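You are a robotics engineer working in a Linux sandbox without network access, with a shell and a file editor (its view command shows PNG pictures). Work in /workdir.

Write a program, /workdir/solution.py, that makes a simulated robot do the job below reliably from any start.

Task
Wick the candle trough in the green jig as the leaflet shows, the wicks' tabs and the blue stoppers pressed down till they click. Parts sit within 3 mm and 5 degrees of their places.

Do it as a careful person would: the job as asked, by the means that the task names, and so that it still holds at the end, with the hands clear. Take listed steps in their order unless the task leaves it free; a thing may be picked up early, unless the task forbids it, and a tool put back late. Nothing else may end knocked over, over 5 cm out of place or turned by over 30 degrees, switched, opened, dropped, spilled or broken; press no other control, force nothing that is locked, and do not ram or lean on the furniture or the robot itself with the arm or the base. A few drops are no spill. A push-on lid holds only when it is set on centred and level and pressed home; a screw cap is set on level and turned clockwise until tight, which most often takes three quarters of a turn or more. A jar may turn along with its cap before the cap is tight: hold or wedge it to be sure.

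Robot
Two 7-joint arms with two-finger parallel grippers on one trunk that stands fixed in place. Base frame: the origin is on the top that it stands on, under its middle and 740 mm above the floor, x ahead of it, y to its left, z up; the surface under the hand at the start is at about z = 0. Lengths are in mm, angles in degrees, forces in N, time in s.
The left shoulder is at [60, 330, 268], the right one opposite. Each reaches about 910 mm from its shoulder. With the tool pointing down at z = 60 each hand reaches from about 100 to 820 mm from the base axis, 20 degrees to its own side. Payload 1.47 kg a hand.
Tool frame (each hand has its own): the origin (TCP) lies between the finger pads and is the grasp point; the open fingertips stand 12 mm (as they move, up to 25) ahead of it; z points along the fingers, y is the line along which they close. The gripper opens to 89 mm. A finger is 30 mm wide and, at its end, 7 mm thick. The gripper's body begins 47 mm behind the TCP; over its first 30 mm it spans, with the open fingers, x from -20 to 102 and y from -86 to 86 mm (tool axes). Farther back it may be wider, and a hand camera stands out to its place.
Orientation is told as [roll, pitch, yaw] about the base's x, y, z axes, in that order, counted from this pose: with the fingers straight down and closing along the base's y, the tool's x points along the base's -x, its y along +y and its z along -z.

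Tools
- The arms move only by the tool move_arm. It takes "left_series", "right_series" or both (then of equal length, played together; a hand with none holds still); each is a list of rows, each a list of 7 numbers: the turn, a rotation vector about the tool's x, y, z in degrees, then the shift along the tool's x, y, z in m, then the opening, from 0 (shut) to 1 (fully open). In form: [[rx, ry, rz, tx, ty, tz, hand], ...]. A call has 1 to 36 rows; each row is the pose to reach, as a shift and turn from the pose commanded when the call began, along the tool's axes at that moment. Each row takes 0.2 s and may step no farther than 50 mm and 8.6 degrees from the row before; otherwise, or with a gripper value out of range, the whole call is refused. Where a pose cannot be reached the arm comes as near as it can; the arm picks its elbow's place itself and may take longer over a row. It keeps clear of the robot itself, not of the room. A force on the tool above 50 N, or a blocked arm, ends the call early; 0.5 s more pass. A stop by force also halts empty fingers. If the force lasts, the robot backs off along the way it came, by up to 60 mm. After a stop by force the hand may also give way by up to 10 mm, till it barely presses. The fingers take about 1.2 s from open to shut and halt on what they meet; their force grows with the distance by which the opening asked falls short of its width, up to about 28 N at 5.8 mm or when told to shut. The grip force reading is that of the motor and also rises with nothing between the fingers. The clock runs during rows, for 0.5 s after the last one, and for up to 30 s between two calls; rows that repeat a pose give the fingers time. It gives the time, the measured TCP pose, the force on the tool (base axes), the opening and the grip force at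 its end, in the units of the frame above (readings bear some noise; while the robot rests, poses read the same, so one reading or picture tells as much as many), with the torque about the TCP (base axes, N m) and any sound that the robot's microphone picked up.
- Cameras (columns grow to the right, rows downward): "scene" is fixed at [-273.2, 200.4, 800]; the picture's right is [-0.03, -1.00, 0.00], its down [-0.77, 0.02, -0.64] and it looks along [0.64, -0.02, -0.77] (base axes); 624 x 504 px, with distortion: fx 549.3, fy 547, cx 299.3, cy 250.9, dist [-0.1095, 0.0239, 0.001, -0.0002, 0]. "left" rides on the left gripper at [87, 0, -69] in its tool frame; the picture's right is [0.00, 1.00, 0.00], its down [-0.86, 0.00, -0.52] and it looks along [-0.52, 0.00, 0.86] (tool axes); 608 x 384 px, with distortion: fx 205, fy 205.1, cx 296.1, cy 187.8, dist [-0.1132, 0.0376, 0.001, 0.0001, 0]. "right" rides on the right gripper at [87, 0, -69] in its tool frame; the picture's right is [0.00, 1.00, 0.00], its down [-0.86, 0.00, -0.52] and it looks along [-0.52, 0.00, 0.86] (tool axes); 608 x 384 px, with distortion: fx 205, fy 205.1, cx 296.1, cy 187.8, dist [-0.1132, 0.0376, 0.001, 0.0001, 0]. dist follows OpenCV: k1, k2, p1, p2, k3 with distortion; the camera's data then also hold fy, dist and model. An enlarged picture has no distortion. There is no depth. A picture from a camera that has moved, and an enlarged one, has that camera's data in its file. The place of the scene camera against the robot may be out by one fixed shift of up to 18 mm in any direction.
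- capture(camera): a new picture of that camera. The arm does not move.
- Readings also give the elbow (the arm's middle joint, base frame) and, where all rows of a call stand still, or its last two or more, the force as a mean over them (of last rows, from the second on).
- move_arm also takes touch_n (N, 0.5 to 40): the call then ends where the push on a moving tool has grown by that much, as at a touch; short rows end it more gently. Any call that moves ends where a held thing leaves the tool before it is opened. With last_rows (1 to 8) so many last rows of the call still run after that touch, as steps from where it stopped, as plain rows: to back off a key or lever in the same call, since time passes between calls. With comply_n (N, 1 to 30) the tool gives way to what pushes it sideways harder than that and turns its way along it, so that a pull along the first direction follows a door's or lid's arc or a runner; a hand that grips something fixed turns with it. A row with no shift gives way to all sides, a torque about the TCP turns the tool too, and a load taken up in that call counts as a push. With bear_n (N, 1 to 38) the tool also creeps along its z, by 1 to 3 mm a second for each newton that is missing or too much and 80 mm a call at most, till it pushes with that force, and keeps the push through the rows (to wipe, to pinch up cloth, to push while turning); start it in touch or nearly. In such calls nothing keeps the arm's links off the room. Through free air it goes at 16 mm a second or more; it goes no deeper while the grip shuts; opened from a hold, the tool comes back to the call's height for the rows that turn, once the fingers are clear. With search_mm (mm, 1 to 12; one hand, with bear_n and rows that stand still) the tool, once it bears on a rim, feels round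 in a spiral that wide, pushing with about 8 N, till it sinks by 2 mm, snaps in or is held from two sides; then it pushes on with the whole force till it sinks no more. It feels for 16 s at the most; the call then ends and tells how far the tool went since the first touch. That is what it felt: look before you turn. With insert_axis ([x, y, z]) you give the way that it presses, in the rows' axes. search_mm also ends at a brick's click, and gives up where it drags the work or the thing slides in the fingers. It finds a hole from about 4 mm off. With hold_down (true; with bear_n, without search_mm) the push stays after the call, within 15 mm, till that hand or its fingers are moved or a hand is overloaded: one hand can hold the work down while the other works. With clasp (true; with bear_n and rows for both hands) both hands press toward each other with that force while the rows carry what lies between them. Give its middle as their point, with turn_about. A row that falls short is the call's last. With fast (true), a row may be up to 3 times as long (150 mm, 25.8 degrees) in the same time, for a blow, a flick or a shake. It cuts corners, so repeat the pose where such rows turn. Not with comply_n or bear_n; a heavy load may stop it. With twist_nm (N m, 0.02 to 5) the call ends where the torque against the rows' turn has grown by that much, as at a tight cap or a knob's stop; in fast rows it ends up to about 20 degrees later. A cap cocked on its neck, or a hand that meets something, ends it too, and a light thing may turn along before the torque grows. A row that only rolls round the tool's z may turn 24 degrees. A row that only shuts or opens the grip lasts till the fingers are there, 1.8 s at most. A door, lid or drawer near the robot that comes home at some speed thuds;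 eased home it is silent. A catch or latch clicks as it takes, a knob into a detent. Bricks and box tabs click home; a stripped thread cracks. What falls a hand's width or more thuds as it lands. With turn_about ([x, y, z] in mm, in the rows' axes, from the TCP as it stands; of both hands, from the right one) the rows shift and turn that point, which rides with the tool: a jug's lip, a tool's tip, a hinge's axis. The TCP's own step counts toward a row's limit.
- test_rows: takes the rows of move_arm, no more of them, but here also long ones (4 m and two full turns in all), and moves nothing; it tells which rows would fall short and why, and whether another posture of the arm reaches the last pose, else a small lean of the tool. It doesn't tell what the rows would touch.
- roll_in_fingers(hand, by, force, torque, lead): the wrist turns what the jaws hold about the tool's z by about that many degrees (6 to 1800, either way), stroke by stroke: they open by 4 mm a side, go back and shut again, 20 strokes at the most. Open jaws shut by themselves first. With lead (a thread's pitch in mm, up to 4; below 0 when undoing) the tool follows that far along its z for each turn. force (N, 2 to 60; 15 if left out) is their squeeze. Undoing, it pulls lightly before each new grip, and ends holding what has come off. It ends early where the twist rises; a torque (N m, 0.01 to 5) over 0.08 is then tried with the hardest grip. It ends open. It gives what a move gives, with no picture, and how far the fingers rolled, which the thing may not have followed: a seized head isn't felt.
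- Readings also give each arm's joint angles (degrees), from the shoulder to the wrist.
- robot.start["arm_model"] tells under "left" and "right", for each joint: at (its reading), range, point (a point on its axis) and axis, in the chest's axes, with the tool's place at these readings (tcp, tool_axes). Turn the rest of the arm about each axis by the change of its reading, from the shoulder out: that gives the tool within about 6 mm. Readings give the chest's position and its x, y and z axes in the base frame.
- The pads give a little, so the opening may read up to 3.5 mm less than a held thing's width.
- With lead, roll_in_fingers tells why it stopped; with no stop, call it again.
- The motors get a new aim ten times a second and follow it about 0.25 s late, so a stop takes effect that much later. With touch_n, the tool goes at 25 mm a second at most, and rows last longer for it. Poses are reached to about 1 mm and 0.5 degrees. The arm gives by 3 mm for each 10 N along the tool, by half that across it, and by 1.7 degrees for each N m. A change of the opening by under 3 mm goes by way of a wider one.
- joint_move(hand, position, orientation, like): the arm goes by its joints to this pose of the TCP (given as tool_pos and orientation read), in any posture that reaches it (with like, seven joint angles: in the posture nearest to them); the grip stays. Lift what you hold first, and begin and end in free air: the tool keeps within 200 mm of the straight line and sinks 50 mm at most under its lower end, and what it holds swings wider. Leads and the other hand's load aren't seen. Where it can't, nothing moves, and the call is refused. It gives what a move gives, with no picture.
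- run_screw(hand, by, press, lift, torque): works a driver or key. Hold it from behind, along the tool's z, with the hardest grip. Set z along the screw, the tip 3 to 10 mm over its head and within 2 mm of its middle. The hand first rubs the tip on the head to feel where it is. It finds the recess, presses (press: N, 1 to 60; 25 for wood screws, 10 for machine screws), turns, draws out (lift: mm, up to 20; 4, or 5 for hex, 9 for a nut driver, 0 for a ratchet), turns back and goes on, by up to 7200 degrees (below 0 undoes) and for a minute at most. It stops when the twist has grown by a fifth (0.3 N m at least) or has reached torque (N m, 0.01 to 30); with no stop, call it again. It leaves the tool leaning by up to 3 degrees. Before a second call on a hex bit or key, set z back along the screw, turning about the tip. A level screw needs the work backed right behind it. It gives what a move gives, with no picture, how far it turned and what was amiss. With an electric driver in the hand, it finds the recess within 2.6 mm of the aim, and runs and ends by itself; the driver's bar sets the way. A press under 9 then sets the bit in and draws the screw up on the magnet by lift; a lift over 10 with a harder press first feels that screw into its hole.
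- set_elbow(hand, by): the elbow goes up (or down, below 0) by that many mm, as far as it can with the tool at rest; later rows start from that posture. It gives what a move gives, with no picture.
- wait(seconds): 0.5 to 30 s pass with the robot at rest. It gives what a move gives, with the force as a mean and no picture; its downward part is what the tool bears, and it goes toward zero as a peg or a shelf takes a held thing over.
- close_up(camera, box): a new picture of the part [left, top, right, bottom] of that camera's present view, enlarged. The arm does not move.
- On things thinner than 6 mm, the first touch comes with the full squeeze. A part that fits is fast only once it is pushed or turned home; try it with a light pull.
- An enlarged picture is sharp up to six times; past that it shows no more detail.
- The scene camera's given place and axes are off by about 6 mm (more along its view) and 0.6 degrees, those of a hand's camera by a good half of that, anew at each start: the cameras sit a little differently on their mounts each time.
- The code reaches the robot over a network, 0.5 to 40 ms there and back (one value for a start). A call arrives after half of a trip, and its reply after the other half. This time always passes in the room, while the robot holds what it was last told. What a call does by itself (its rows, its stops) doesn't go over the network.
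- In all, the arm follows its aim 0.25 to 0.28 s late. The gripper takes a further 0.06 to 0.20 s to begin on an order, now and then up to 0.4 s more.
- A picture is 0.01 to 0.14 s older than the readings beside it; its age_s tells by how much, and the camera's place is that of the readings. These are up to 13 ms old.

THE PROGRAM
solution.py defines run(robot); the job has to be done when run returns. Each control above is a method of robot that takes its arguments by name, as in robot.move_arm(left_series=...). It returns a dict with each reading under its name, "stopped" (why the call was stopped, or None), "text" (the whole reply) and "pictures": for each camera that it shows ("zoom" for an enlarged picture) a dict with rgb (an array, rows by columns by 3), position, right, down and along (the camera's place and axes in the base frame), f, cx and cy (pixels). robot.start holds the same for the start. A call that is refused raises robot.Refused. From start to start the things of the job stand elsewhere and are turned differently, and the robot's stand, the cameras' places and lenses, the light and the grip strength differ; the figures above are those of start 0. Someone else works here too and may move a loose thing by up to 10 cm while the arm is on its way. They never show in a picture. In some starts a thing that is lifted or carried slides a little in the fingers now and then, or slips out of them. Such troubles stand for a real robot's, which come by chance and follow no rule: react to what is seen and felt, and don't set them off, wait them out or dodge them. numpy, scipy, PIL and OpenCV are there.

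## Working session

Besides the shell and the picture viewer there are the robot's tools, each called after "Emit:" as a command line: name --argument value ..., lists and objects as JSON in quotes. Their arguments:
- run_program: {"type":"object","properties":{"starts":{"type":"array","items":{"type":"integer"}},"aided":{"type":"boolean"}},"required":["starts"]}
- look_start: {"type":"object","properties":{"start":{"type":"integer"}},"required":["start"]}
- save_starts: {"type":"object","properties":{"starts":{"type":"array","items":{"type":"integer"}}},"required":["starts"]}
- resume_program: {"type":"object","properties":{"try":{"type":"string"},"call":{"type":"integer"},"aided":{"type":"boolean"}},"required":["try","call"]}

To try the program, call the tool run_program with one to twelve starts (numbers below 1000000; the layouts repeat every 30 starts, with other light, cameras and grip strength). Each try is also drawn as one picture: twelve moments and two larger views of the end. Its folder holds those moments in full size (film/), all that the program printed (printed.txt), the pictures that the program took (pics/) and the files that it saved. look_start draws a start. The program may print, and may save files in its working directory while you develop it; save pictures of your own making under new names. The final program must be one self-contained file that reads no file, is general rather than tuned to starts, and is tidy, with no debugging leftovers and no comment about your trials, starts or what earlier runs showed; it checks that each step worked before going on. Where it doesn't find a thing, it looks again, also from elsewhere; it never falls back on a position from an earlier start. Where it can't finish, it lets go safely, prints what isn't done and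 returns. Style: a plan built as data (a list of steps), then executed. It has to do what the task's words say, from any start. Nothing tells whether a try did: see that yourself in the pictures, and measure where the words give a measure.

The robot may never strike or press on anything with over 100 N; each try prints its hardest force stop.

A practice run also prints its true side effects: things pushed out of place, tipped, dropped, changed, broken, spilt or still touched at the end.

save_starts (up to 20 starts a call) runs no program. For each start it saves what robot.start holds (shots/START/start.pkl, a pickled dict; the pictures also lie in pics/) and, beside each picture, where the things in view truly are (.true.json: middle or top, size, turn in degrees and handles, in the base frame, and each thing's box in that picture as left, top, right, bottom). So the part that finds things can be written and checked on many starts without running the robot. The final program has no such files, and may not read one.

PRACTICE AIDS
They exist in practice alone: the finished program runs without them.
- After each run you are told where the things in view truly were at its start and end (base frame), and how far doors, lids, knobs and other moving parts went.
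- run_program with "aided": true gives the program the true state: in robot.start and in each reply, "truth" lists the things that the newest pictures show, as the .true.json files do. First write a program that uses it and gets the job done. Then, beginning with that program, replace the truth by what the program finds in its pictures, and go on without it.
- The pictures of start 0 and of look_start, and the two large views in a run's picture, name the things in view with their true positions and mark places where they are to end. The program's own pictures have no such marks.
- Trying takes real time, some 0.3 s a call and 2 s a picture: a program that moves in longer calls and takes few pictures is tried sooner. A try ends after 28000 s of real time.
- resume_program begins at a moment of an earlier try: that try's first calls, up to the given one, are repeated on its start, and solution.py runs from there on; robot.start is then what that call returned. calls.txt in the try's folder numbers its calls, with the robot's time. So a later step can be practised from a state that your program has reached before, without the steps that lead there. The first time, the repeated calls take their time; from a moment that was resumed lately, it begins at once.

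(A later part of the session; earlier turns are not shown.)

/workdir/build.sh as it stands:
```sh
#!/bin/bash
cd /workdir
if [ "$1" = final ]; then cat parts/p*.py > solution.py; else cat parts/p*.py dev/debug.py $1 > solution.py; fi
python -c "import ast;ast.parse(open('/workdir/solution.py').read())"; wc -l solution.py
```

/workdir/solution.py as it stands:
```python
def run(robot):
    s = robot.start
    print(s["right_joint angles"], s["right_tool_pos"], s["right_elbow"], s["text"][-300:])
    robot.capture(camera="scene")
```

```bash
cd /workdir && cat parts/p7_cell.py parts/p8_take.py
```

```text
# ---------------------------------------------------------------- the things and where they are

# width: between the fingers; opening: to take it; release: to let it go; floor: height of the fingertips over its foot;
# turns: in how many steps it may be turned; pinches: where on its axis it may be taken when it has fallen over;
# balls: x, y, z, radius that fill it.
Kind = namedtuple("Kind", "width height opening release floor turns pinches balls")
KINDS = {
    "trough": Kind(56, 46, 84, 70, 14, 2, (), [(x, 0, 23, 34) for x in (-66, -33, 0, 33, 66)]),
    "wick": Kind(2.5, WICK_LENGTH, 24, 16, 66, 12, (35, 50, 65, 80), [(0, 0, 4, 10), (0, 0, 30, 4), (0, 0, 55, 4)]),
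    "bar": Kind(22, 8, 46, 30, -4, 2, (), [(x, 0, 4, 12) for x in np.linspace(-105, 105, 13)]),
    "stopper": Kind(15, 13, 27, 24, 2, 12, (5,), [(0, 0, 4, 10)]),
}


class Thing:
    """state is "loose", "fallen", "held", "lost" or "seated"; home is where it was last taken from."""

    def __init__(self, name, place, holder=None):
        self.name, self.place, self.home, self.holder = name, place, place, holder
        self.kind, self.shape = KINDS.get(name), SHAPES[name]
        self.state, self.mishaps = "loose", 0
        self.in_hand = self.play = self.step = None

    def bodies(self):
        return bodies(self.name, self.place)

    def solids(self):
        parts = self.shape[0][1] + self.shape[0][2]
        return [solid(self.place @ pose((part.min(0) + part.max(0)) / 2), np.ptp(part, axis=0) / 2) for part in parts]

    def surroundings(self, margin):
        """The corners of a box round it."""
        points = np.vstack(self.shape[0][1] + self.shape[0][2])
        return moved(self.place, box(*zip(points.min(0) - (margin, margin, 0), points.max(0) + (margin, margin, 0))))


class Cell:
    """The robot's hands and what is known of the bench."""

    def __init__(self, robot):
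        self.robot, self.things, self.walls, self.sounds = robot, [], [], []
        self.hands = [Hand(self, side) for side in ("left", "right")]
        self.active, self.bench, self.half, self.bare = self.hands[0], None, None, None

    def all(self, name, *states):
        return [thing for thing in self.things if thing.name == name and (not states or thing.state in states)]

    def one(self, name):
        return self.all(name)[0]

    def other(self, hand):
        return self.hands[hand is self.hands[0]]

    def shift(self, thing, place):
        """Notes a thing's new place; what stands in it goes along."""
        place = max((place, place @ flat(yaw=180)), key=lambda each: each[:3, 0] @ thing.place[:3, 0])
        for each in self.things:
            if each.holder is thing:
                each.place = place @ inv(thing.place) @ each.place
        thing.place = place

    def space(self, hand, alone=False):
        """The obstacles for a hand; if alone, the other arm is taken to have stepped aside as far as it can."""
        face, other = self.one("leaflet").place @ pose((0, -96, 0), (61, 0, 0)), self.other(hand)
        large = [*self.walls, solid(face @ flat(0, 152, -85), (215, 152, 85), 10)]
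        if alone:
            large.append(solid(pose(other.chain.foot), (0, 0, 400), 75))
        else:
            centres, radii = other.chain.balls(other.joints, hand_balls(other.width))
            large += [solid(pose(centre), (0, 0, 0), radius + 12) for centre, radius in zip(centres[0], radii)
                      if radius > 15]
        return Space(large, self.solids())

    def solids(self, but=None):
        """The bench, then the low things that rest on it."""
        things = [thing for thing in self.things if thing.state not in ("held", "lost") and thing.name != "leaflet"]
        return [BENCH] + [part for thing in things if thing is not but for part in thing.solids()]

    def hiding(self, *names):
        """The parts of those things that may hide another."""
        return [part for name in names for thing in self.all(name, "loose", "seated") for part in thing.bodies()]

    def survey(self):
        """Raises both hands, tips their cameras towards the robot and finds everything roughly."""
        views, wrist = [], flat(z=-246)
        for shift, turn in (((0, 0, -60), (0, 0, 0)), ((0, 0, 0), (0, 45, 0))):
            steps = [wrist @ pose(k * np.array(shift), k * np.array(turn)) @ inv(wrist) for k in np.arange(1, 9) / 8]
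            rows = [row(step, FULL_OPENING) for step in steps]
            self.hands[0].call(self.robot.move_arm, left_series=rows, right_series=rows)
            views += [hand.look() for hand in self.hands]
        for hand in self.hands:
            hand.aim = hand.tool
            hand.eye.tune(np.vstack([view.rgb for view in views if view.eye is hand.eye]))
        for view in views:
            view.classify()
        self.map_bench(Survey(views))
        survey = Survey(views, self.hiding("leaflet"))
        self.bare = (survey.votes("wood", 0) > 0.6 * survey.votes(None, 0) + 0.1) & self.bench_top(0)
        for name in ("jig", "trough", "bar"):
            place = survey.find(PATTERNS[name], self.bench_top(20))[0][1]
            self.things.append(Thing(name, raised(place, 12 if name == "bar" else 0)))
        places = [place for _, place in survey.find(PATTERNS["holder"], self.bench_top(20), 2)]
        blue = survey.votes("blue", 22)
        places.sort(key=lambda place: blue[within(place, (65, 20))].sum())
        for name, height, place in zip(("wick", "stopper"), (6, 14), places):
            holder = Thing(name + " holder", place)
            self.things += [holder] + [Thing(name, place @ flat(x, 0, height), holder) for x in SLOTS]

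    def map_bench(self, survey):
        """Finds the bench top, the walls that stand at its sides, and the leaflet."""
        self.bench, self.half = survey.bench()
        wall, seen = survey.votes("wall", 0), survey.votes(None, 0)
        for turn, (ahead, across) in zip((0, 90, 180, 270), (self.half, self.half[::-1]) * 2):
            edge = self.bench @ flat(yaw=turn) @ flat(ahead)
            strip = within(edge @ flat(110), (80, across))
            if wall[strip].sum() >= 0.6 * seen[strip].sum():
                self.walls.append(solid(edge @ flat(500), (500, 3000, 3000)))
        place = survey.find(PATTERNS["leaflet"], self.bench_top(70), turns=360)[0][1]
        self.things.append(Thing("leaflet", fit(SHAPES["leaflet"], place, survey.views, (10, 10, 0, 0, 0, 3), 14)[0]))

    def bench_top(self, margin):
        return within(self.bench, self.half - margin)

    def open_spots(self, near):
        """A few places on bare wood: well away from walls and things, ahead of the robot and not far from a point."""
        space = self.space(self.active, True)
        free = cv2.distanceTransform(self.bare.astype("u1"), cv2.DIST_L2, 3)[::5, ::5] * CELL
        points = np.dstack([GRID[::5, ::5], np.zeros(free.shape)])
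        free = np.minimum(free, distance(space.small[1:], points))
        score = 4 * np.minimum(free, 70) + np.minimum(distance(space.large + STAND, points + 100 * UP), 200)
        score += np.minimum(points[..., 0], 220) - 0.3 * norm(points - near, axis=2)
        score[free < 25] = -np.inf
        spots = []
        while len(spots) < 4 and np.isfinite(score.max()):
            spots.append(points[np.unravel_index(score.argmax(), score.shape)])
            score[norm(points - spots[-1], axis=2) < 120] = -np.inf
        return spots

    def use(self, hand, postures=()):
        """Makes a hand the working one: the other arm steps aside for the bench and for these postures."""
        self.active = hand
        self.park(self.other(hand), postures)
        if not hand.eye.calibrated and self.one("jig").state != "lost":
            self.calibrate(hand)

    def park(self, hand, postures):
        """Draws an arm up and away from the work and from where the other arm is going, unless it is well away."""
        chain, balls = hand.chain, hand.balls()
        choices = chain.random.uniform((-165, -60, -20, 35, 0, 40, 0), (165, 20, 20, 140, 0, 110, 0), (800, 7))
        choices = np.vstack([hand.joints, choices + hand.joints * np.eye(7)[6]])
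        centres, radii = chain.balls(choices, balls)
        centres, radii = centres[:, radii > 20], radii[radii > 20]

        def crowding(points, sizes, wanted):
            gaps = (cdist(centres.reshape(-1, 3), points) - sizes).min(1).reshape(len(choices), -1) - radii
            return (np.maximum(0, 1 - gaps / wanted) ** 2).sum(1)

        work = [thing.place[:3, 3] + z * UP for thing in self.things for z in (150, 300, 450)
                if thing.name == "jig" or thing.kind and thing.state != "seated"]
        cost = 20 * crowding(work, 0, 300)
        if len(postures):
            theirs, sizes = self.other(hand).chain.balls(np.array(postures), balls)
            cost += 150 * crowding(theirs[:, sizes > 20].reshape(-1, 3), np.tile(sizes[sizes > 20], len(theirs)), 130)
        free = chain.clearance(choices, balls, self.space(hand))
        cost += 3 * np.maximum(0, 50 - free) + 0.15 * norm((centres - chain.foot)[..., :2], axis=2).max(1)
        cost += 0.1 * abs(choices - hand.joints).sum(1) + 0.05 * centres[..., 2].max(1)
        cost[1:] += np.where(free[1:] > 15, 25, np.inf)
        for index in np.argsort(cost)[:8]:
            try:
                return hand.travel(choices[index]) if index else None
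            except Trouble:
                continue

    def in_sight(self, hand, tools, point):
        """Whether the hand's camera, at these tool poses, would see a point past the mast and the leaflet."""
        cameras = (np.array(tools) @ hand.mount)[:, None, :3, 3]
        rays = point + np.linspace(0.15, 1, 20)[:, None] * (cameras - point)
        return distance(STAND + self.space(hand, True).large, rays).min(1) > 6

    def visit(self, hand, point, away, yaws, tilts):
        """Brings the camera to where it sees a point from that far away, clear of the fingers; false if it can't."""
        seen = hand.mount[:3, 3] + away * np.array([-0.26, 0, 0.966])
        tools = [flat(*point, yaw) @ pose(turn=(0, tilt, 0)) @ FINGERS_DOWN @ pose(-seen)
                 for yaw in yaws for tilt in tilts]
        tracks = [[tool] for tool, free in zip(tools, self.in_sight(hand, tools, point)) if free]
        try:
            return bool(tracks) and hand.reach(tracks) >= 0
        except Trouble:
            return False

    def calibrate(self, hand):
        """Views the jig from all round, which tells both where it is and how the camera sits."""
        jig, views = self.one("jig"), []
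        hand.grip(FULL_OPENING)
        for count, yaw in enumerate(yaw_of(hand.aim @ FINGERS_DOWN) + np.arange(0, 360, 60)):
            away, tilts = (280, (15, 25)) if count % 2 else (205, (0, -10))
            point, near = jig.place[:3, 3] + 20 * UP, yaw + np.array([0, -20, 20])
            if self.visit(hand, point, away, near, tilts) or self.visit(hand, point, away + 60, near, (0, 20, 40)):
                views.append(hand.look(jig.surroundings(10)))
        hiding = self.hiding("trough", "bar", "leaflet")
        place, match = fit(jig.shape, jig.place, views, reach=16, hiding=hiding, calibrate=True) if views else (0, 0)
        if len(views) < 3 or match < 0.5:
            hand.eye.fix = np.eye(4)
            jig.state = "loose" if self.other(hand).eye.calibrated else "lost"
            raise Trouble(f"the {hand.side} camera can't make out the jig")
        jig.place, hand.eye.calibrated = place, True


# ---------------------------------------------------------------- taking a part

TILTS = (0, -15, 15, -30, 30)
LIFT = 115.0  # a part is taken from this far above
CLEAR = 128.0  # the height of a part's foot at which it passes over the wicks
STEADY = (2, 0.7, 0.15, 0.2, 0.3, 0.2)  # how well a held part's pose is known: along the pads, across them, up
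UNSTEADY = (1, 0.7, 1, 0.5, 2, 0.5)  # the same for one that had fallen over
SLIDING = (0.6, 0.7, 6, 0.3, 3, 0.3)  # and how it may sink and swing between the pads


def standing_holds(thing):
    """Costs and tool poses, in its own frame, for a part that stands; a tilted finger takes it nearer to its corner."""
    kind = thing.kind
    for tilt in TILTS:
        side = 1 if tilt >= 0 else -1
        corner = flat(side * 15 * (1 - abs(tilt) / 45) ** 1.5, 0, max(kind.floor, 2 - thing.place[2, 3]))
        yield 0, corner @ pose(turn=(0, tilt, 0)) @ FINGERS_DOWN @ flat(side * 15, 0, -fingertip(kind.width))


def fallen_holds(thing, solids):
    """The same for a part that has fallen over: the pads' lower corners go as far past its axis as there is room."""
    kind, span = thing.kind, thing.kind.opening / 2 + 7
    swept = box(np.linspace(-15, 15, 13), np.linspace(-span, span, 17), (0.5, -8, -25, -50)).reshape(-1, 4, 3)
    leans = [(0, side) for side in (0, -0.5, 0.5, -1, 1)]
    leans += [(side * tilt, side) for tilt in (15, 30, 45, 55) for side in (-1, 1)]
    turns = range(0, 360, 15) if thing.name == "stopper" else (90, 270)
    for along, turn, (tilt, side) in itertools.product(kind.pinches, turns, leans):
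        heading = yaw_of(thing.place @ flat(yaw=90)) + turn
        point = flat(*moved(thing.place, (0, 0, along)), heading) @ pose(turn=(0, tilt, 0)) @ FINGERS_DOWN
        for margin, room in ((6, 1), (4.5, 0.6), (3.5, 0.6), (2.5, 0.4), (1.3, -1)):
            tips = point @ flat(side * (15 - margin), 0, margin)
            if (distance(solids, moved(tips, swept)) > (room, 1, 1, 1)).all():
                cost = 100 / margin + 5 * abs(side) + 20 * (turn % 180 != 90) + 30 * abs(np.sin(np.radians(2 * turn)))
                yield cost, inv(thing.place) @ tips @ flat(z=-fingertip(kind.width))
                break


def spun(place, turns):
    return [place @ flat(yaw=yaw) for yaw in np.linspace(0, 360, turns, endpoint=False)]


def track(tool, height):
    """Three poses on the way straight down to a tool pose."""
    return [raised(tool, height), raised(tool, height / 2), tool]


def set_tracks(places, in_hand):
    return [track(place @ inv(in_hand), CLEAR - place[2, 3]) for place in places]


def pick_tracks(cell, hand, thing, hold):
    """The tool's tracks down to a part, and an added cost for those from which the camera would not see it."""
    places = spun(thing.place, thing.kind.turns if abs(thing.place[2, 2]) > 0.95 else 1)
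    tracks = [track(place @ hold, LIFT) for place in places]
    return tracks, np.where(cell.in_sight(hand, [poses[0] for poses in tracks], thing.place[:3, 3] + 8 * UP), 0, 60)


def choose(cell, thing, holds, places, barred):
    """The hand and the hold that suit both taking a part and bringing it to one of the places, with the postures."""
    kind, options, least, best = thing.kind, [], np.inf, None
    for (cost, hold), hand in itertools.product(holds, cell.hands):
        tilts = tilt_of(np.array([thing.place, places[0]]) @ hold)
        key = hand.side, *np.round(np.r_[hold[2, :3] * 10, hold[2, 3] / 8])
        cost += barred[key] + barred[hand] + 0.4 * tilts.sum() + tilts @ tilts / 100
        if tilts.max() < 63 and abs((places[0] @ hold)[2, 1]) < 0.1:
            options.append((cost + 12 * (hand is not cell.active) + 12 * (not hand.eye.calibrated), key, hand, hold))
    for cost, key, hand, hold in sorted(options, key=lambda option: option[0]):
        space, postures = cell.space(hand, alone=True), []
        for (tracks, extra), opening in ((pick_tracks(cell, hand, thing, hold), kind.opening),
                                         ((set_tracks(places, inv(hold)), 0), kind.release)):
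            if cost < least:
                costs, joints = hand.chain.postures(np.array(tracks), hand_balls(opening), space, None)
                cost += (costs + extra).min()
                postures += list(joints[(costs + extra).argmin()])
        if cost < least:
            least, best = cost, (key, hand, hold, postures)
    return best


def measure(cell, thing, views, reach):
    """Updates the place of a part on the bench, and of its holder, from views; false if it is not there."""
    holder = thing.holder
    if holder and thing.name == "wick":
        place, match = fit(SHAPES["pockets"], holder.place, views, reach=reach, hiding=cell.hiding("wick"))
        place = place @ inv(holder.place) @ thing.place
        if len(views) > 1:  # from a single side, a wick may not stand out against its holder
            match = min(match, fit(thing.shape[1:], place, views, (1, 1, 0, 1, 1, 0), 2.5)[1])
    else:
        play = ROUND if thing.name in ("wick", "stopper") else FLAT
        place, match = fit(thing.shape, thing.place, views, play, reach, pivot=flat(*thing.place[:3, 3]))
    enough = 0.25 if thing.name == "wick" and thing.state == "loose" and not holder else 0.45
    if match < enough or apart(place, thing.place) > (2.5 if thing.state == "fallen" else 1.5 * reach):
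        return False
    if holder:
        cell.shift(holder, place @ inv(thing.place) @ holder.place)
    if thing.state != "fallen":
        thing.place = place
    return True


def confirm(cell, hand, thing, reach):
    """Looks whether a part still is within reach (mm) of where it was."""
    shown = [thing, thing.holder] if thing.holder and thing.name == "wick" else [thing]
    view = hand.look(np.vstack([each.surroundings(reach + 4) for each in shown]))
    if not measure(cell, thing, [view], reach):
        thing.state = "lost"
        raise Trouble(f"the {thing.name} is not where it was")


def pick(cell, hand, thing, hold):
    """Takes a part and lifts it; one that stands is kept in sight all the way down."""
    kind, fallen = thing.kind, thing.state == "fallen"
    hand.grip(kind.opening)
    tracks, extra = pick_tracks(cell, hand, thing, hold)
    thing.place = tracks[hand.reach(tracks, extra)][-1] @ inv(hold)
    confirm(cell, hand, thing, 4 if fallen else 16)
    hand.glide(raised(thing.place @ hold, 24 if fallen else kind.height - kind.floor + 12))
    if not fallen:
        confirm(cell, hand, thing, 4)
    if hand.glide(raised(thing.place @ hold, -1.8 * fallen), 2 if fallen else 25, touch=4):
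        if apart(hand.tool, thing.place @ hold) > 3:
            thing.state = "lost"
            raise Trouble(f"the fingers met something on the way to the {thing.name}")
        hand.glide(hand.tool)
    if not fallen:
        confirm(cell, hand, thing, 3)
    hand.grip(0)
    if not 0.8 * kind.width - 1 < hand.width < (1.4 if fallen else 1.1) * kind.width + 1:
        thing.state = "lost"
        raise Trouble(f"the fingers did not close on the {thing.name}")
    thing.in_hand, thing.play = inv(hand.tool) @ thing.place, UNSTEADY if fallen else STEADY
    thing.in_hand[1, 3] = 0
    hand.load, thing.state, thing.home, thing.holder, thing.step = thing, "held", thing.place, None, None
    hand.glide(raised(hand.aim, 100))


def check_hold(hand):
    """Looks how the part lies in the fingers now; returns the picture."""
    thing = hand.load
    thing.place = hand.tool @ thing.in_hand
    view = hand.look(np.vstack([thing.surroundings(8), thing.place[:3, 3] - 30 * UP]))
    expected = hand.tool @ thing.in_hand
    pads = flat(*moved(hand.tool, (0, 0, 18)), yaw_of(hand.tool))
    place, match = fit(thing.shape, expected, [view], thing.play, 3, pivot=pads)
    if match < 0.75 or abs((inv(pads) @ (place - expected))[0, 3]) > 1.1:
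        slid, better = fit(thing.shape, expected, [view], SLIDING, 10, pivot=pads)
        place, match = (slid, better) if better > match - 0.05 else (place, match)
    if match < 0.4:
        raise Trouble(f"the {thing.name} has shifted in the fingers")
    thing.place, thing.in_hand = place, inv(hand.tool) @ place
    return view


def let_go(hand, state):
    thing, hand.load = hand.load, None
    thing.place, thing.state = hand.tool @ thing.in_hand, state
    hand.grip(thing.kind.release)


def put_down(hand, places):
    """Sets the held part down at the best of some places; unless it stands there, it will have to be looked for."""
    thing = hand.load
    tracks = set_tracks([raised(place, 8) for place in places], thing.in_hand)
    index = hand.reach(tracks, balls=hand_balls(thing.kind.release))
    hover, _, goal = tracks[index]
    if not hand.glide(goal, touch=4):
        hand.glide(raised(goal, -24), 1, touch=3)
    let_go(hand, "loose" if lean_of(places[index]) < 7 else "lost")
    thing.place = places[index]
    hand.rise(hover[2, 3])
```

```bash
cd /workdir && cat parts/p9_recover.py parts/pa_seat.py
```

```text
# ---------------------------------------------------------------- finding a thing again

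ANYHOW = (10, 10, 10, 10, 10, 10)
TUMBLED = (4, 4, 4, 20, 20, 0)


def look_round(cell, middle, span):
    """Pictures of the bench within span of a point, slanting in from four sides or as many as a hand gets to."""
    views = []
    for hand in (cell.active, cell.other(cell.active)):
        if len(views) < 3:
            cell.use(hand)
            for yaw in yaw_of(hand.aim @ FINGERS_DOWN) + np.array([0, 90, 180, 270]):
                yaws = yaw + np.array([0, -25, 25])
                if (cell.visit(hand, middle, 150 + span, yaws, (-25, -12))
                        or cell.visit(hand, middle, 200 + span, yaws, (0, 25))):
                    views.append(hand.look(middle + box((-span, span), (-span, span), (0,))))
    return views


def find_flat(cell, thing, views, middle, span):
    """Looks for the jig, the trough, the bar or a part's holder; true if the thing is then in view."""
    target = thing.holder or thing
    near = cell.bench_top(0) & (norm(GRID - middle[:2], axis=2) < 1.5 * span)
    for _, place in Survey(views, cell.hiding("leaflet")).find(PATTERNS[target.name.split()[-1]], near, 2):
        if thing.holder:
            place, match = fit(target.shape, place, views, reach=14)
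        else:
            place, match = fit(target.shape, raised(place, 6), views, ANYHOW, 16)
        if match > (0.55 if thing.kind else 0.3):
            cell.shift(target, place if thing.kind else flat(*place[:2, 3], 0, yaw_of(place)))
            return not thing.holder or measure(cell, thing, views, 4)
    return False


class Sighting:
    """Tells, for points in space, how well several pictures agree on a wick or stopper that is not accounted for."""

    def __init__(self, cell, name, views, middle):
        self.views, self.images, self.cell = views, [], cell
        self.known = [part for thing in cell.all(name, "loose", "seated") for part in thing.solids()]
        for view in views:
            image = view.colours["blue"]
            if name == "wick":
                scale = view.focal[0] / norm(view.camera[:3, 3] - middle)
                level = view.rgb.min(2)
                ground = cv2.morphologyEx(level, cv2.MORPH_OPEN, np.ones((int(4 * scale + 4) | 1,) * 2, "u1"))
                image = ramp((level - ground) / (np.maximum(ground, np.median(level)) + 30), 0.05, 0.3)
                image *= 1 - 0.7 * np.maximum(view.colours["green"], view.colours["purple"])
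            self.images.append(np.where(view.sight(cell.hiding("leaflet")) == FAR, image, -1).astype("f4"))

    def at(self, points):
        """points is (rows, columns, 3); the picture that agrees best is left out, since it may show mere glare."""
        values = np.array([sample(image, view.project(points)[0], -1) for view, image in zip(self.views, self.images)])
        seen, values = values > -0.1, np.maximum(values, 0)
        score = (values.sum(0) - values.max(0)) / np.maximum(seen.sum(0) - 1, 1.5)
        on_bench = (abs(moved(inv(self.cell.bench), points)[..., :2]) < self.cell.half).all(2)
        return score * on_bench * (distance(self.known, points) > 4) * (points[..., 2] > -1)

    def best(self, middle, span, pitch, count):
        """The points over the bench round middle at which the pictures agree best, and their scores."""
        steps = np.arange(-span, span, pitch)
        plane, found = middle + np.stack(np.meshgrid(steps, steps, [0]), -1)[:, :, 0], []
        for z in np.arange(1, 80, pitch):
            score = self.at(plane + z * UP).ravel()
            top = np.argsort(-score)[:count]
            found.append(np.column_stack([plane.reshape(-1, 3)[top] + z * UP, score[top]]))
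        found = np.vstack(found)
        found = found[np.argsort(-found[:, 3])[:count]]
        return found[:, :3], found[:, 3]


def stray_wicks(sighting, middle, span):
    """The two poses, tab at either end, of the best wick-long line."""
    points = sighting.best(middle, span, 1.5, 1000)[0]
    a, b = points[np.random.default_rng(0).integers(len(points), size=(2, 60000))]
    keep = np.nonzero(abs(norm(b - a, axis=1) - 55) < 35)[0][:6000]
    if not keep.size:
        return []
    axes = (b - a)[keep] / norm((b - a)[keep], axis=1, keepdims=True)
    lines = (a + b)[keep, None] / 2 + np.arange(-96, 97, 3)[:, None] * axes[:, None]
    sums = np.cumsum(sighting.at(lines), 1)
    score = 2 * (sums[:, 35:-5] - sums[:, 5:-35]) - (sums[:, 40:] - sums[:, :-40])
    line, start = np.unravel_index(score.argmax(), score.shape)
    centre = lines[line, start + 20] + 1.5 * axes[line]
    return [pointing(centre - WICK_LENGTH / 2 * axis, axis) for axis in (axes[line], -axes[line])] * bool(score.max() > 5)


def stray_stoppers(sighting, middle, span):
    """The poses in which a stopper may rest at the best blue blob."""
    points, score = sighting.best(middle, span, 2.5, 150)
    near = cdist(points, points) < 11
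    blob = near[(near @ score).argmax()]
    if score[blob].sum() < 20:
        return []
    centre = np.average(points[blob], 0, score[blob])
    attitudes = [(0, 0), (0, 180), *itertools.product(range(0, 360, 45), (49, 90))]
    return [flat(*centre, yaw) @ pose(turn=(0, lean, 0)) @ flat(z=-6) for yaw, lean in attitudes]


def hovering(cell, thing, place):
    """How far a stopper at that place would be above or inside what bears it; its holder's holes take its spigot."""
    holes = moved(cell.one("stopper holder").place, [(x, 0, 14) for x in SLOTS])
    if thing.name != "stopper" or lean_of(place) < 10 and norm(holes - place[:3, 3], axis=1).min() < 3:
        return 0
    return abs(distance(cell.solids(but=thing), np.vstack(bodies(thing.name, place))).min())


def find_stray(cell, thing, views, middle, span):
    """Looks for a wick or a stopper that may lie anyhow, then looks closer; true if it is found."""
    strays, centre = (stray_wicks, flat(z=45)) if thing.name == "wick" else (stray_stoppers, flat(z=6))
    holder = cell.one(thing.name + " holder")
    if norm(holder.place[:3, 3] - middle) < span + 40:
        place, match = fit(holder.shape, holder.place, views, reach=8)
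        cell.shift(holder, place if match > 0.5 else holder.place)
    guesses = strays(Sighting(cell, thing.name, views, middle), middle, span)
    if guesses:
        middle, span = (guesses[0] @ centre)[:3, 3] * (1, 1, 0), centre[2, 3] + 20
        views = look_round(cell, middle + 10 * UP, span)
        guesses = strays(Sighting(cell, thing.name, views, middle), middle, span) if len(views) > 1 else []
    fits = [fit(thing.shape, guess, views, TUMBLED, 4, pivot=guess @ centre) for guess in guesses]
    place, match = max(fits, key=lambda each: each[1] - 0.04 * hovering(cell, thing, each[0]), default=(None, 0))
    if match > 0.5:
        standing = lean_of(place) < 7
        thing.place = pointing((place @ centre)[:3, 3], UP if standing else place[:3, 2]) @ inv(centre)
        thing.state, thing.holder = "loose" if standing else "fallen", None
    return match > 0.5


def search(cell, thing):
    """Looks for a lost thing round where it was last, then farther and farther out."""
    last, small = thing.place[:3, 3] * (1, 1, 0), thing.name in ("wick", "stopper")
    tiles = [np.r_[point, 0] for point in GRID[::60, ::60][cell.bench_top(40)[::60, ::60]] if norm(point) < 800]
    tiles.sort(key=lambda tile: norm(tile - last))
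    for middle, span in [(last, 110), (last, 200), *((tile, 170) for tile in tiles)]:
        views = look_round(cell, middle, span)
        if len(views) > 1 and (thing.holder or not small) and find_flat(cell, thing, views, middle, span):
            thing.state = "loose"
        if thing.state != "lost" or len(views) > 1 and small and find_stray(cell, thing, views, middle, span):
            return
    raise Hopeless(f"the {thing.name} is nowhere to be seen")


# ---------------------------------------------------------------- seating a part

NUDGES = ((0, 0), (0, 0), (1.3, 0), (-1.3, 0), (0, 1.3), (0, -1.3))  # along the tool's x and y


def approach(hand, goal, height, step=25.0):
    """Sinks to that height over goal and settles there; false if something is in the way."""
    if hand.glide(raised(goal, height), step, touch=8):
        return False
    hand.settle(raised(goal, height))
    return True


def press(hand, goal, force, stride):
    """Pushes towards goal and past it, bit by bit, till something clicks or takes that force; true if it clicked."""
    sounds = hand.cell.sounds
    before = len(sounds)
    for height in np.arange(hand.aim[2, 3] - goal[2, 3] - stride, -12, -stride):
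        if hand.force[2] > force or "snap" in sounds[before:]:
            break
        hand.glide(raised(goal, height), 1, give=True)
    return "snap" in sounds[before:]


def set_down(hand, goal, gates):
    """Lowers the held part through each gate till it bears, and centres it; false if it is blocked."""
    for gate, step in zip(gates, (25, 2)):
        if not approach(hand, goal, gate + 2, step):
            return False
    hand.glide(raised(goal, -6), 1, touch=8)
    gap = hand.tool[2, 3] - goal[2, 3]
    if gap < 4.5:
        hand.glide(raised(goal, gap + 1), give=True)
        hand.settle(raised(goal, gap + 1))
    return gap < 4.5


def snap_in(hand, goal, gates):
    """Presses the held wick's tab into its ring; false if it does not click."""
    before = len(hand.cell.sounds)
    if approach(hand, goal, gates[0] + 2):
        press(hand, goal, 10, 1.5)
    return "snap" in hand.cell.sounds[before:]


def thread_on(hand, goal, gates):
    """Brings the wick's tip just into the held stopper, to let that slide down: a firm hand would lever the tab out."""
    if approach(hand, goal, gates[0] + 1, 4):
        for _ in range(7):
            if hand.force[2] > 4:
                break
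            if hand.tool[2, 3] - goal[2, 3] < gates[0] - 1.4:
                return True
            hand.glide(raised(hand.aim, -0.8))
    return False


def release_places(step, thing, seat):
    """The ways in which a part can stand over its seat, at the height of the last gate."""
    return spun(raised(seat, step.gates[-1] - seat[2, 3]), thing.kind.turns)


def seat_part(hand, step, seat):
    """Carries the held part over its seat, puts it in and lets go; a stopper is lined up with the tip of its wick."""
    thing = hand.load
    tracks = set_tracks(release_places(step, thing, seat), thing.in_hand)
    seat = spun(seat, thing.kind.turns)[hand.reach(tracks, balls=hand_balls(thing.kind.release))]
    hover = hand.aim[2, 3]
    for nudge in NUDGES:
        view, target = check_hold(hand), seat
        if thing.name == "stopper":
            tip = raised(seat, WICK_TOP - BAR_TOP)
            tip, match = fit(SHAPES["tip"], tip, [view], (1.2, 1.2, 0.7, 0, 0, 0), 2.5, thing.bodies())
            target = raised(tip, (seat - tip)[2, 3]) if match > 0.7 else seat
        goal = target @ inv(thing.in_hand)
        goal = flat(*moved(flat(yaw=yaw_of(goal)), (*nudge, 0))) @ goal
        if step.insert(hand, goal, [gate - seat[2, 3] for gate in step.gates]):
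            let_go(hand, "seated")
            thing.place = target
        hand.rise(hover, 2 if thing.name == "bar" else 25)
        if not hand.load:
            return
    raise Trouble(f"the {thing.name} does not go in")


def press_on(cell, thing):
    """Presses a seated wick by its tip, or a stopper with a finger on each side of its wick.

    Returns how far above the part's seated height the fingers stopped.
    """
    hand, point = cell.active, thing.place[:3, 3] + thing.kind.height * UP
    opening, force, stride = (0, 5, 0.8) if thing.name == "wick" else (9, 12, 1.2)
    hand.grip(opening)
    ways = list(itertools.product(yaw_of(hand.aim @ FINGERS_DOWN) + np.arange(0, 360, 30), TILTS))
    goals = [flat(*point, yaw) @ pose(turn=(0, tilt, 0)) @ FINGERS_DOWN @ flat(z=-fingertip(opening))
             for yaw, tilt in ways]
    hover = CLEAR + 12 - point[2]
    tracks = [track(raised(goal, 14), hover - 14) for goal in goals]
    goal = goals[hand.reach(tracks, [1.2 * abs(tilt) for _, tilt in ways])]
    before = len(cell.sounds)
    hand.glide(raised(goal, 4 if thing.name == "wick" else 8), 2, touch=4)
    if "snap" not in cell.sounds[before:]:
        press(hand, goal, force, stride)
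    height = hand.tool[2, 3] - goal[2, 3]
    hand.rise(goal[2, 3] + hover, 2)
    return height


def secure(cell, seat):
    """Presses the seated parts till each has clicked, and once more for each tab that popped out meanwhile."""
    def away(part):
        return norm((part.place - seat)[:2, 3])

    wicks, stoppers = (sorted(cell.all(name, "seated"), key=away) for name in ("wick", "stopper"))
    queue = stoppers[:1] + wicks + stoppers[1:]
    for _ in range(16):
        owed = len(wicks + stoppers) + cell.sounds.count("pop") - cell.sounds.count("snap")
        if owed <= 0 or not queue:
            cell.sounds += ["snap"] * owed
            return
        part, before = queue.pop(0), len(cell.sounds)
        height = press_on(cell, part)
        heard = cell.sounds[before:]
        if "snap" not in heard and height < -6:
            part.state = "lost"
            raise Trouble(f"a {part.name} is not in its place")
        if "snap" not in heard and height > 3:
            raise Trouble(f"a {part.name} does not go down")
        if "pop" in heard:
            again = [wick for wick in wicks if wick is not part or heard[-1] == "pop"]
            queue = again + [each for each in queue if each not in again]
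    raise Trouble("a wick's tab does not stay in its ring")


def inspect(cell, things):
    """Looks at the jig from both sides; returns those of the seated things that are not seen at their places."""
    hand, jig, views, amiss = cell.active, cell.one("jig"), [], []
    for turn in (60, 240):
        yaws = yaw_of(jig.place) + turn + np.array([0, 30, 60, -25, 85])
        if cell.visit(hand, jig.place[:3, 3] + 60 * UP, 240, yaws, (0, -12, 15)):
            views.append(hand.look(moved(jig.place, box((-130, 130), (-45, 45), (0, 110)))))
    for thing in things if views else ():
        hiding = {"trough": [moved(jig.place, part) for part in POSTS + GUIDES] + cell.hiding("bar"),
                  "bar": cell.hiding("stopper")}.get(thing.name, [])
        shape, place = thing.shape, thing.place
        if thing.name == "wick":
            shape, place = SHAPES["tip"], raised(place, WICK_LENGTH)
        seen, match = fit(shape, place, views, (2, 2, 1, 1, 1, 1), 4, hiding)
        _say("## check", thing.name, (inv(place) @ seen)[:3, 3], "q%.2f" % match)
        if match < (0.3 if thing.name == "wick" else 0.55) or norm((seen - place)[:2, 3]) > 3.5:
            amiss.append(thing)
    return amiss


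# ---------------------------------------------------------------- the plan

# A part goes to x, z of its base. Gates are the heights of its foot at which it passes something tight on the way.
Step = namedtuple("Step", "part base x z gates insert")
PLAN = [
    Step("trough", "jig", 0, PLATE_TOP, (68, 22), set_down),
    *(Step("wick", "trough", x, RING_FLOOR - PLATE_TOP, (21.5,), snap_in) for x in SEATS),
    Step("bar", "jig", 0, POCKET_FLOOR, (WICK_TOP, 68), set_down),
    *(Step("stopper", "trough", x, BAR_TOP - PLATE_TOP, (WICK_TOP + 5,), thread_on) for x in SEATS),
]


def seat_of(cell, step):
    return cell.one(step.base).place @ flat(step.x, 0, step.z)


def stopovers(cell, thing):
    """Sets of places in the open for a fallen part: lying, in its present attitude and, for a wick, upright."""
    spots = [place for spot in cell.open_spots(thing.place[:3, 3]) for place in spun(flat(*spot), 6)]
    attitudes = [pose(turn=(0, 90, 0)), pose(turn=turn_of(thing.place))]
    attitudes = [np.eye(4)] * (thing.name == "wick") + attitudes
    return [[spot @ raised(attitude, -np.vstack(bodies(thing.name, attitude))[:, 2].min()) for spot in spots]
            for attitude in attitudes if spots]


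def fetch(cell, step, thing, barred):
    """Takes a part so that it can go to its seat; a fallen one may first be stood up or laid down in the open."""
    seats = release_places(step, thing, seat_of(cell, step))
    holds, aims = list(standing_holds(thing)), [seats]
    if thing.state == "fallen":
        holds = list(fallen_holds(thing, cell.solids(but=thing)))
        aims = [seats] * (thing.name == "stopper") + stopovers(cell, thing)
    for places in aims:
        choice = choose(cell, thing, holds, places, barred)
        if choice:
            key, hand, hold, postures = choice
            _say("## STEP", step.part, thing.state, key, "lean %.0f" % lean_of(places[0]))
            barred[key] += 50
            cell.use(hand, postures)
            pick(cell, hand, thing, hold)
            if places is not seats:
                put_down(hand, places)
            return
    thing.mishaps += 3
    raise Trouble(f"no hand can take the {thing.name} and seat it")


def back_off(cell):
    """Puts back what the working hand holds and lifts the hand out of the way."""
    hand = cell.active
    if hand.load:
        hand.rise(hand.aim[2, 3] + CLEAR - (hand.tool @ hand.load.in_hand)[2, 3], 2)
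        put_down(hand, [hand.load.home])
    hand.grip(max(hand.opening, min(hand.width + 20, FULL_OPENING)))
    hand.rise(170)


def next_part(cell, name):
    """The part to go on with; one that keeps failing, or has fallen among its standing fellows, is left till later."""
    def rank(thing):
        crowded = any(apart(thing.place, other.place) < 150 for other in cell.all(name, "loose"))
        return thing.mishaps // 3, thing.state == "fallen" and crowded
    return min(cell.all(name, "loose", "fallen"), key=rank)


def carry_out(cell, step):
    """Does one step of the plan; after a mishap it finds the part again and has another go."""
    barred, thing, shaken = Counter(), None, False
    for _ in range(14):
        _mark(cell, step)
        try:
            if shaken:
                shaken = False
                back_off(cell)
            for each in cell.things:
                if each.state == "lost":
                    search(cell, each)
            if not thing or thing.state != "seated":
                thing = next_part(cell, step.part)
                fetch(cell, step, thing, barred)
            if thing.state == "held":
                seat_part(cell.active, step, seat_of(cell, step))
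            if thing.state == "seated":
                secure(cell, seat_of(cell, step))
                if step.insert is not set_down or not inspect(cell, [thing]):
                    thing.step = step
                    return
                thing.state = "lost"
                raise Trouble(f"the {thing.name} does not sit right")
        except Trouble as trouble:
            print(f"{trouble}; trying again")
            barred[cell.active] += 10
            shaken = True
            if thing:
                thing.mishaps += 1
    raise Hopeless(f"the {step.part} could not be put in")


def undone(cell):
    """The steps of the plan whose part is not in its seat."""
    return [step for step in PLAN if all(thing.step is not step for thing in cell.all(step.part, "seated"))]


def give_up(cell):
    """Puts back what is held or, failing that, lowers it till it bears and lets it go there."""
    hand = cell.active
    for lower in (False, True):
        try:
            if lower and hand.load:
                hand.glide(raised(hand.aim, -hand.aim[2, 3]), touch=4)
                let_go(hand, "lost")
            return back_off(cell)
        except Trouble as trouble:
            print(trouble)


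def run(robot):
    cell = Cell(robot)
    try:
        cell.survey()
        while undone(cell):
            carry_out(cell, undone(cell)[0])
        amiss = inspect(cell, [thing for thing in cell.things if thing.state == "seated"])
        secure(cell, cell.one("jig").place)
        print(f"Not seen in place: {', '.join(thing.name for thing in amiss)}" if amiss else "The trough is wicked.")
    except (Hopeless, Trouble) as trouble:
        print(f"Stopped, as {trouble}. Not done: {', '.join(step.part for step in undone(cell)) or 'the last check'}")
        give_up(cell)
```

```bash
cd /workdir && ./build.sh && cat dev/t_kin.py && cat dev/inject.py && cat dev/debug.py && (timeout 550 python dev/t_kin.py 0 1 2 3 4 6 7 8 9 > /tmp/kin_a.txt 2>&1 & timeout 550 python dev/t_kin.py 11 12 13 14 15 16 17 18 19 > /tmp/kin_b.txt 2>&1; wait; tail -n 30 /tmp/kin_a.txt /tmp/kin_b.txt)
```

```text
1720 solution.py
exec(open('/workdir/dev/kin.py').read())
for s in map(int,sys.argv[1:]):
    cell=start_cell(s); LOG.clear(); t0=time.time(); _p=print; print=_say
    try:
        for step in PLAN: carry_out(cell,step)
    except Exception as e: _say('FAILED',repr(e))
    print=_p
    import re
    print(s,'%.0fs calls %d travel %.0f gap %.0f'%(time.time()-t0,cell.robot.n,cell.robot.travel,cell.robot.gap),' | '.join(re.sub(r"np.float64|## STEP |loose |lean 0|\.0|[(),']",'',l) for l in LOG if 'check' not in l),flush=True)
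_pick = pick; _DROP = {}
def pick(cell, hand, thing, hold):
    _pick(cell, hand, thing, hold)
    if not _DROP:
        _DROP['r'] = r = np.random.default_rng(int(abs(cell.hands[0].chain.home).sum() * 10) + SEED)
        _DROP.update(wick=r.integers(3), stopper=r.integers(3))
    r = _DROP['r']
    if thing.name in _DROP:
        _DROP[thing.name] -= 1
        if _DROP[thing.name] == -1:
            p = hand.aim[:3, 3]
            hand.glide(flat(*r.uniform(-7, 7, 2), -r.uniform(10, 45)) @ pose(p, r.uniform(-6, 6, 3)) @ pose(-p) @ hand.aim)
            hand.load, thing.state, thing.place = None, 'lost', hand.tool @ thing.in_hand
            hand.grip(thing.kind.opening)
            raise Slipped('DROPPED ' + thing.name)


# ======== development wrapper (not part of the solution)
import time as _time, pickle as _pickle, traceback as _tb, builtins as _b
np.set_printoptions(suppress=True, precision=2, linewidth=200)
_log = open('log.txt', 'w'); _T0 = _time.time(); _N = [0, 0]; _TRUTH = [[]]
def _say(*a):
    _b.print('%4.0f' % (_time.time() - _T0), *a, file=_log, flush=True)
def print(*a):
    _b.print(*a); _say('##', *a)
def _show(T): return '%s y%.1f l%.1f' % (T[:3, 3], yaw_of(T), lean_of(T))
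def _draw(view, shape, place, hiding=()):
    im = np.ascontiguousarray(np.clip(view.rgb, 0, 255).astype('u1')[:, :, ::-1])
    pts, nrm, found, st = find_edges(view, place, shape, view.sight(hiding), 0.6, False)
    if len(pts):
        px = view.project(moved(place, pts))[0]; e = abs(((px - found) * nrm).sum(1))
        for a, s, x in zip(px, st, e): cv2.circle(im, tuple((a * 16).astype(int).tolist()), 10, (0, 255, 0) if s > .2 and x < 1.5 else (0, 0, 255), -1, 16, 4)
    return im
_fit = fit
def fit(shape, guess, views, play=FLAT, reach=12.0, hiding=(), pivot=None, calibrate=False):
    place, match = _fit(shape, guess, views, play, reach, hiding, pivot, calibrate)
    name = ([k for k, v in SHAPES.items() if v is shape or v[0] is shape[0] or v[-1] is shape[0]] or ['other'])[0]
    _N[1] += 1
    _pickle.dump(dict(name=name, shape=shape, guess=guess, views=[v.number for v in views], play=play, reach=reach, hiding=hiding, pivot=pivot, place=place, fix=[v.eye.fix for v in views]), open('f%03d.pkl' % _N[1], 'wb'))
    for k, v in enumerate(views[:6]): cv2.imwrite('f%03d_%d.jpg' % (_N[1], k), _draw(v, shape, place, hiding), [1, 88])
    ref = inv(pivot) if pivot is not None else np.eye(4)
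    _say('  fit%03d' % _N[1], name, 'q%.2f' % match, _show(ref @ place), 'd', (ref @ place - ref @ guess)[:3, 3], ('CAL %s %s' % (views[0].eye.fix[:3, 3], turn_of(views[0].eye.fix)) if calibrate else ''))
    if play is SLIDING: _say('## slid?', name, (ref @ place - ref @ guess)[:3, 3], 'q%.2f' % match)
    return place, match
_vinit = View.__init__
def _view_init(self, picture, eye, mount, robot_parts=()):
    _vinit(self, picture, eye, mount, robot_parts)
    _N[0] += 1; self.number = _N[0]
    _pickle.dump((dict(picture, mount=mount, rgb=cv2.imencode('.png', picture['rgb'])[1]), eye.cast, eye.fix, [np.asarray(p, 'f4') for p in robot_parts]), open('v%03d.pkl' % _N[0], 'wb'))
View.__init__ = _view_init
class _Spy:
    def __init__(s, robot): s._r = robot; s.start = robot.start; s.Refused = robot.Refused; s.n = 0
    def __getattr__(s, name):
        def call(**kw):
            s.n += 1
            try: r = getattr(s._r, name)(**kw)
            except s.Refused as e:
                _say(s.n, name, 'REFUSED', e); raise
            if 'truth' in r: _TRUTH[0] = r['truth']
            if 'pop' in r['text']: _say('## POP at call', s.n)
            if name in ('move_arm', 'joint_move'):
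                h = kw.get('hand') or ('left' if 'left_series' in kw else 'right')
                extra = [l for l in r['text'].split('\n') if not l.startswith(('left_', 'right_', 'chest', 'time_s', 'left joints', 'right joints', 'stopped'))]
                _say(s.n, name[:5], h[0], 't%.0f' % r['time_s'], r[h + '_tool_pos'], np.round(r[h + '_orientation']).astype(int), 'F', r[h + '_force'], 'w', r[h + '_gripper_width'],
                     ('q %s dq %.0f' % (np.round(r[h + '_joint angles']).astype(int), abs(np.array(kw['like']) - r[h + '_joint angles']).max()) if 'like' in kw else 'n%d' % len(kw[h + '_series'])),
                     'touch %s' % kw['touch_n'] if 'touch_n' in kw else '', 'STOP ' + r['stopped'][:40] if r['stopped'] else '', ' '.join(extra)[:150])
            elif name == 'test_rows' and 'fall short' in ' '.join(r): _say(s.n, name, r['text'][:300])
            return r
        return call
def _mark(cell, step):
    things = [dict(vars(t), holder=cell.things.index(t.holder) if t.holder else None, kind=None, shape=None, step=PLAN.index(t.step) if t.step else None) for t in cell.things]
    hands = [dict(aim=h.aim, opening=h.opening, load=cell.things.index(h.load) if h.load else None, eye=vars(h.eye)) for h in cell.hands]
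    snap = dict(things=things, hands=hands, walls=cell.walls, bench=cell.bench, half=cell.half, bare=cell.bare, sounds=cell.sounds, step=PLAN.index(step),
                active=cell.hands.index(cell.active) if cell.active else None, truth=_TRUTH[0],
                start=cell.robot.start)
    _pickle.dump(snap, open('s%03d.pkl' % cell.robot.n, 'wb'))
def _restore(robot, snap):
    now, robot.start = robot.start, snap['start']; cell = Cell(robot)
    cell.walls, cell.bench, cell.half, cell.sounds = snap['walls'], snap['bench'], snap['half'], snap['sounds']
    cell.bare = snap['bare'] if 'bare' in snap else cell.bench_top(30)
    cell.things = [Thing(t['name'], t['place']) for t in snap['things']]
    for t, d in zip(cell.things, snap['things']):
        vars(t).update({k: v for k, v in d.items() if k not in ('kind', 'shape')}, holder=None if d['holder'] is None else cell.things[d['holder']], step=None if d.get('step') is None else PLAN[d['step']])
    for h, d in zip(cell.hands, snap['hands']):
        h.aim, h.opening, h.load = d['aim'], d['opening'], None if d['load'] is None else cell.things[d['load']]; vars(h.eye).update(d['eye']); h.note(now)
    cell.active = cell.hands[snap['active'] or 0]
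    return cell
_look_round = look_round
def look_round(cell, middle, span):
    views = _look_round(cell, middle, span); seen = {}
    _pickle.dump(dict(views=[v.number for v in views], middle=middle, span=span, truth=_TRUTH[0], bench=cell.bench, half=cell.half, things=[(t.name, t.place, t.state) for t in cell.things]), open('h%03d.pkl' % cell.robot.n, 'wb'))
    _say('## look_round h%03d' % cell.robot.n, middle, span, len(views))
    return views
_RESUME = None
_run = run
def run(robot):
    spy = _Spy(robot)
    try:
        if _RESUME:
            import base64, zlib
            spy.n, snap = _RESUME[0], _pickle.loads(zlib.decompress(base64.b64decode(_RESUME[1])))
            _go_on(_restore(spy, snap), snap['step'])
        else: _run(spy)
    except Exception:
        print(_tb.format_exc()[-500:])
    print('real time %.0f' % (_time.time() - _T0))
def _go_on(cell, k):
    for step in PLAN[k:]: carry_out(cell, step)
_find_stray = find_stray
def find_stray(cell, thing, views, middle, span):
    found = _find_stray(cell, thing, views, middle, span)
    c = moved(thing.place, (0, 0, 45 if thing.name == 'wick' else 4))
    T = [t for t in _TRUTH[0] if t['name'] == ('trough wick' if thing.name == 'wick' else 'wick stopper')]
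    _say('## stray', thing.name, found, thing.state, c, 'lean %.0f' % lean_of(thing.place), 'truth', min([t['centre'] for t in T], key=lambda p: norm(p - c), default=None))
    return found
==> /tmp/kin_a.txt <==
0 18s calls 149 travel 1333 gap 52 trough left 0 0 -10 4  | park r [  45  -47   -4   87    0   97 -134] | wick left 0 0 -10 11  | wick left 0 0 -10 11  | wick left 0 0 -10 11  | bar left 0 0 -10 3  | stopper left 0 0 -10 3  | stopper left 3 0 -10 4  | stopper right 0 0 -10 3  | park l [ 113  -55   17  114    0   68 -143]
1 16s calls 161 travel 1718 gap 49 trough right 0 0 -10 4  | park l [  17   -3    6   38    0   72 -124] | wick right 0 0 -10 11  | wick right 0 0 -10 11  | wick right 0 0 -10 11  | bar left -3 0 -10 3  | park r [-130   18  -11  119    0  109  110] | stopper left 3 0 -10 4  | park r [ 54 -55   6  92   0 102 110] | stopper left 3 0 -10 4  | stopper left -3 0 -10 4 
2 15s calls 144 travel 1218 gap 33 trough left 0 0 -10 4  | park r [  26  -44    1   90    0  109 -129] | wick left 0 0 -10 11  | wick left 0 0 -10 11  | wick left 0 0 -10 11  | bar left 0 0 -10 3  | stopper left 3 0 -10 4  | stopper right 0 0 -10 3  | park l [112 -58  19  80   0  83 152] | stopper right -3 0 -10 4 
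3 15s calls 135 travel 1080 gap 122 trough left 0 0 -10 4  | park r [  26  -44    1   90    0  109 -133] | wick left 0 0 -10 11  | wick left 0 0 -10 11  | wick left 0 0 -10 11  | bar left 0 0 -10 3  | stopper left 0 0 -10 3  | stopper left 0 0 -10 3  | stopper left 0 0 -10 3 
4 16s calls 146 travel 1304 gap 55 trough left 0 0 -10 4  | park r [  26  -44    1   90    0  109 -130] | wick left 0 0 -10 11  | wick left 0 0 -10 11  | wick left 0 0 -10 11  | bar left 0 0 -10 3  | stopper left 0 0 -10 3  | stopper right 0 0 -10 3  | park l [134 -57   5  85   0  99 -56] | stopper right -3 0 -10 4 
6 14s calls 145 travel 1195 gap 51 trough left 0 0 -10 4  | park r [  51  -23    3   38    0  108 -121] | wick left 0 0 -10 11  | wick left 0 0 -10 11  | wick left 0 0 -10 11  | bar left 0 0 -10 3  | stopper right 0 0 -10 3  | park l [125 -57  12 115   0  71  97] | stopper right 0 0 -10 3  | stopper right 0 0 -10 3 
7 330s calls 201 travel 1963 gap 65 trough left 0 0 -10 4  | park r [  99  -40   -8   79    0  106 -136] | wick left 0 0 -10 11  | wick left 0 0 -10 11  | park r [ 132  -32   15   44    0   57 -136] | wick left 0 0 -10 11  | bar right 0 0 -10 3  | park l [ 77 -51  -2  83   0  73 149] | stopper right 0 0 -10 3  | no free way for the arm; trying again | stopper right -3 0 -10 4  | no free way for the arm; trying again | stopper left 3 0 -10 4  | park r [142 -37  -1  56   0  92  -8] | no free way for the arm; trying again | stopper left -5 0 -9 4  | park r [160 -41  -5  65   0  96  -8] | no free way for the arm; trying again | stopper right 3 0 -10 4  | park l [ 41 -53  17  85   0 110 -39] | stopper right -3 0 -10 4  | stopper right 0 0 -10 3 
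8 12s calls 149 travel 1373 gap 62 trough left 0 0 -10 4  | park r [  45  -47   -4   87    0   97 -119] | wick left 0 0 -10 11  | wick left 0 0 -10 11  | wick left 0 0 -10 11  | bar left 0 0 -10 3  | stopper left 3 0 -10 4  | stopper right 0 0 -10 3  | park l [126 -41  13  74   0  83 152] | stopper right 0 0 -10 3 
9 9s calls 130 travel 997 gap 201 trough left 0 0 -10 4  | park r [  51  -23    3   38    0  108 -121] | wick left 0 0 -10 11  | wick left 0 0 -10 11  | wick left 0 0 -10 11  | bar left 0 0 -10 3  | stopper left 0 0 -10 3  | stopper left 3 0 -10 4  | stopper left 3 0 -10 4 

==> /tmp/kin_b.txt <==
11 17s calls 131 travel 952 gap 143 trough left 0 0 -10 4  | park r [  86  -48   15   88    0  102 -144] | wick left 0 0 -10 11  | wick left 0 0 -10 11  | wick left 0 0 -10 11  | bar left 0 0 -10 3  | stopper left 0 0 -10 3  | stopper left 0 0 -10 3  | stopper left 0 0 -10 3 
12 18s calls 147 travel 1505 gap 19 trough left 0 0 -10 4  | park r [  86  -48   15   88    0  102 -135] | wick left 0 0 -10 11  | wick left 0 0 -10 11  | wick left 0 0 -10 11  | bar left 0 0 -10 3  | stopper left -3 0 -10 4  | stopper left 3 0 -10 4  | stopper right 0 0 -10 3  | park l [ 142  -53    8  106    0   48 -143]
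13 19s calls 143 travel 1206 gap 83 trough right -3 0 -10 5  | park l [-164  -57    3   67    0   86 -119] | wick right 0 0 -10 11  | park l [-136  -54   -7   54    0   88 -119] | wick right 0 0 -10 11  | wick right 0 0 -10 11  | bar right 3 0 -10 3  | stopper right 0 0 -10 3  | stopper right 0 0 -10 3  | stopper right 0 0 -10 3 
14 16s calls 143 travel 1246 gap 76 trough left 0 0 -10 4  | park r [  51  -23    3   38    0  108 -125] | wick left 0 0 -10 11  | wick left 0 0 -10 11  | wick left 0 0 -10 11  | bar left 0 0 -10 3  | stopper right -3 0 -10 4  | park l [108 -52   1  81   0  63  97] | stopper right 0 0 -10 3  | stopper right 0 0 -10 3 
15 16s calls 139 travel 1136 gap 68 trough left 0 0 -10 4  | park r [  26  -44    1   90    0  109 -134] | wick left 0 0 -10 11  | wick left 0 0 -10 11  | wick left 0 0 -10 11  | bar left 0 0 -10 3  | stopper left 3 0 -10 4  | stopper right 0 0 -10 3  | park l [ 97 -52  13 103   0  92 153] | stopper right 0 0 -10 3 
16 18s calls 139 travel 1247 gap 76 trough left 0 0 -10 4  | park r [  99  -40   -8   79    0  106 -131] | wick left 0 0 -10 11  | wick left 0 0 -10 11  | wick left 0 0 -10 11  | bar left 0 0 -10 3  | stopper left -3 0 -10 4  | stopper left -3 0 -10 4  | stopper left 0 0 -10 3 
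17 11s calls 140 travel 1171 gap 43 trough left 0 0 -10 4  | park r [ 102  -48   -2   84    0   87 -134] | wick left 0 0 -10 11  | wick left 0 0 -10 11  | wick left 0 0 -10 11  | bar left 3 0 -10 3  | stopper left -3 0 -10 4  | stopper left 0 0 -10 3  | stopper left -3 0 -10 4 
18 18s calls 141 travel 1350 gap 126 trough left 3 0 -10 5  | park r [  45  -47   -4   87    0   97 -134] | wick left -3 0 -10 12  | wick left 0 0 -10 11  | wick left 0 0 -10 11  | bar left 3 0 -10 3  | stopper left -3 0 -10 4  | stopper left -3 0 -10 4  | stopper left -3 0 -10 4 
19 16s calls 133 travel 994 gap 177 trough left 0 0 -10 4  | park r [  26  -44    1   90    0  109 -131] | wick left 0 0 -10 11  | wick left 0 0 -10 11  | wick left 0 0 -10 11  | bar left 0 0 -10 3  | stopper left -3 0 -10 4  | stopper left 0 0 -10 3  | stopper left 3 0 -10 4 
```

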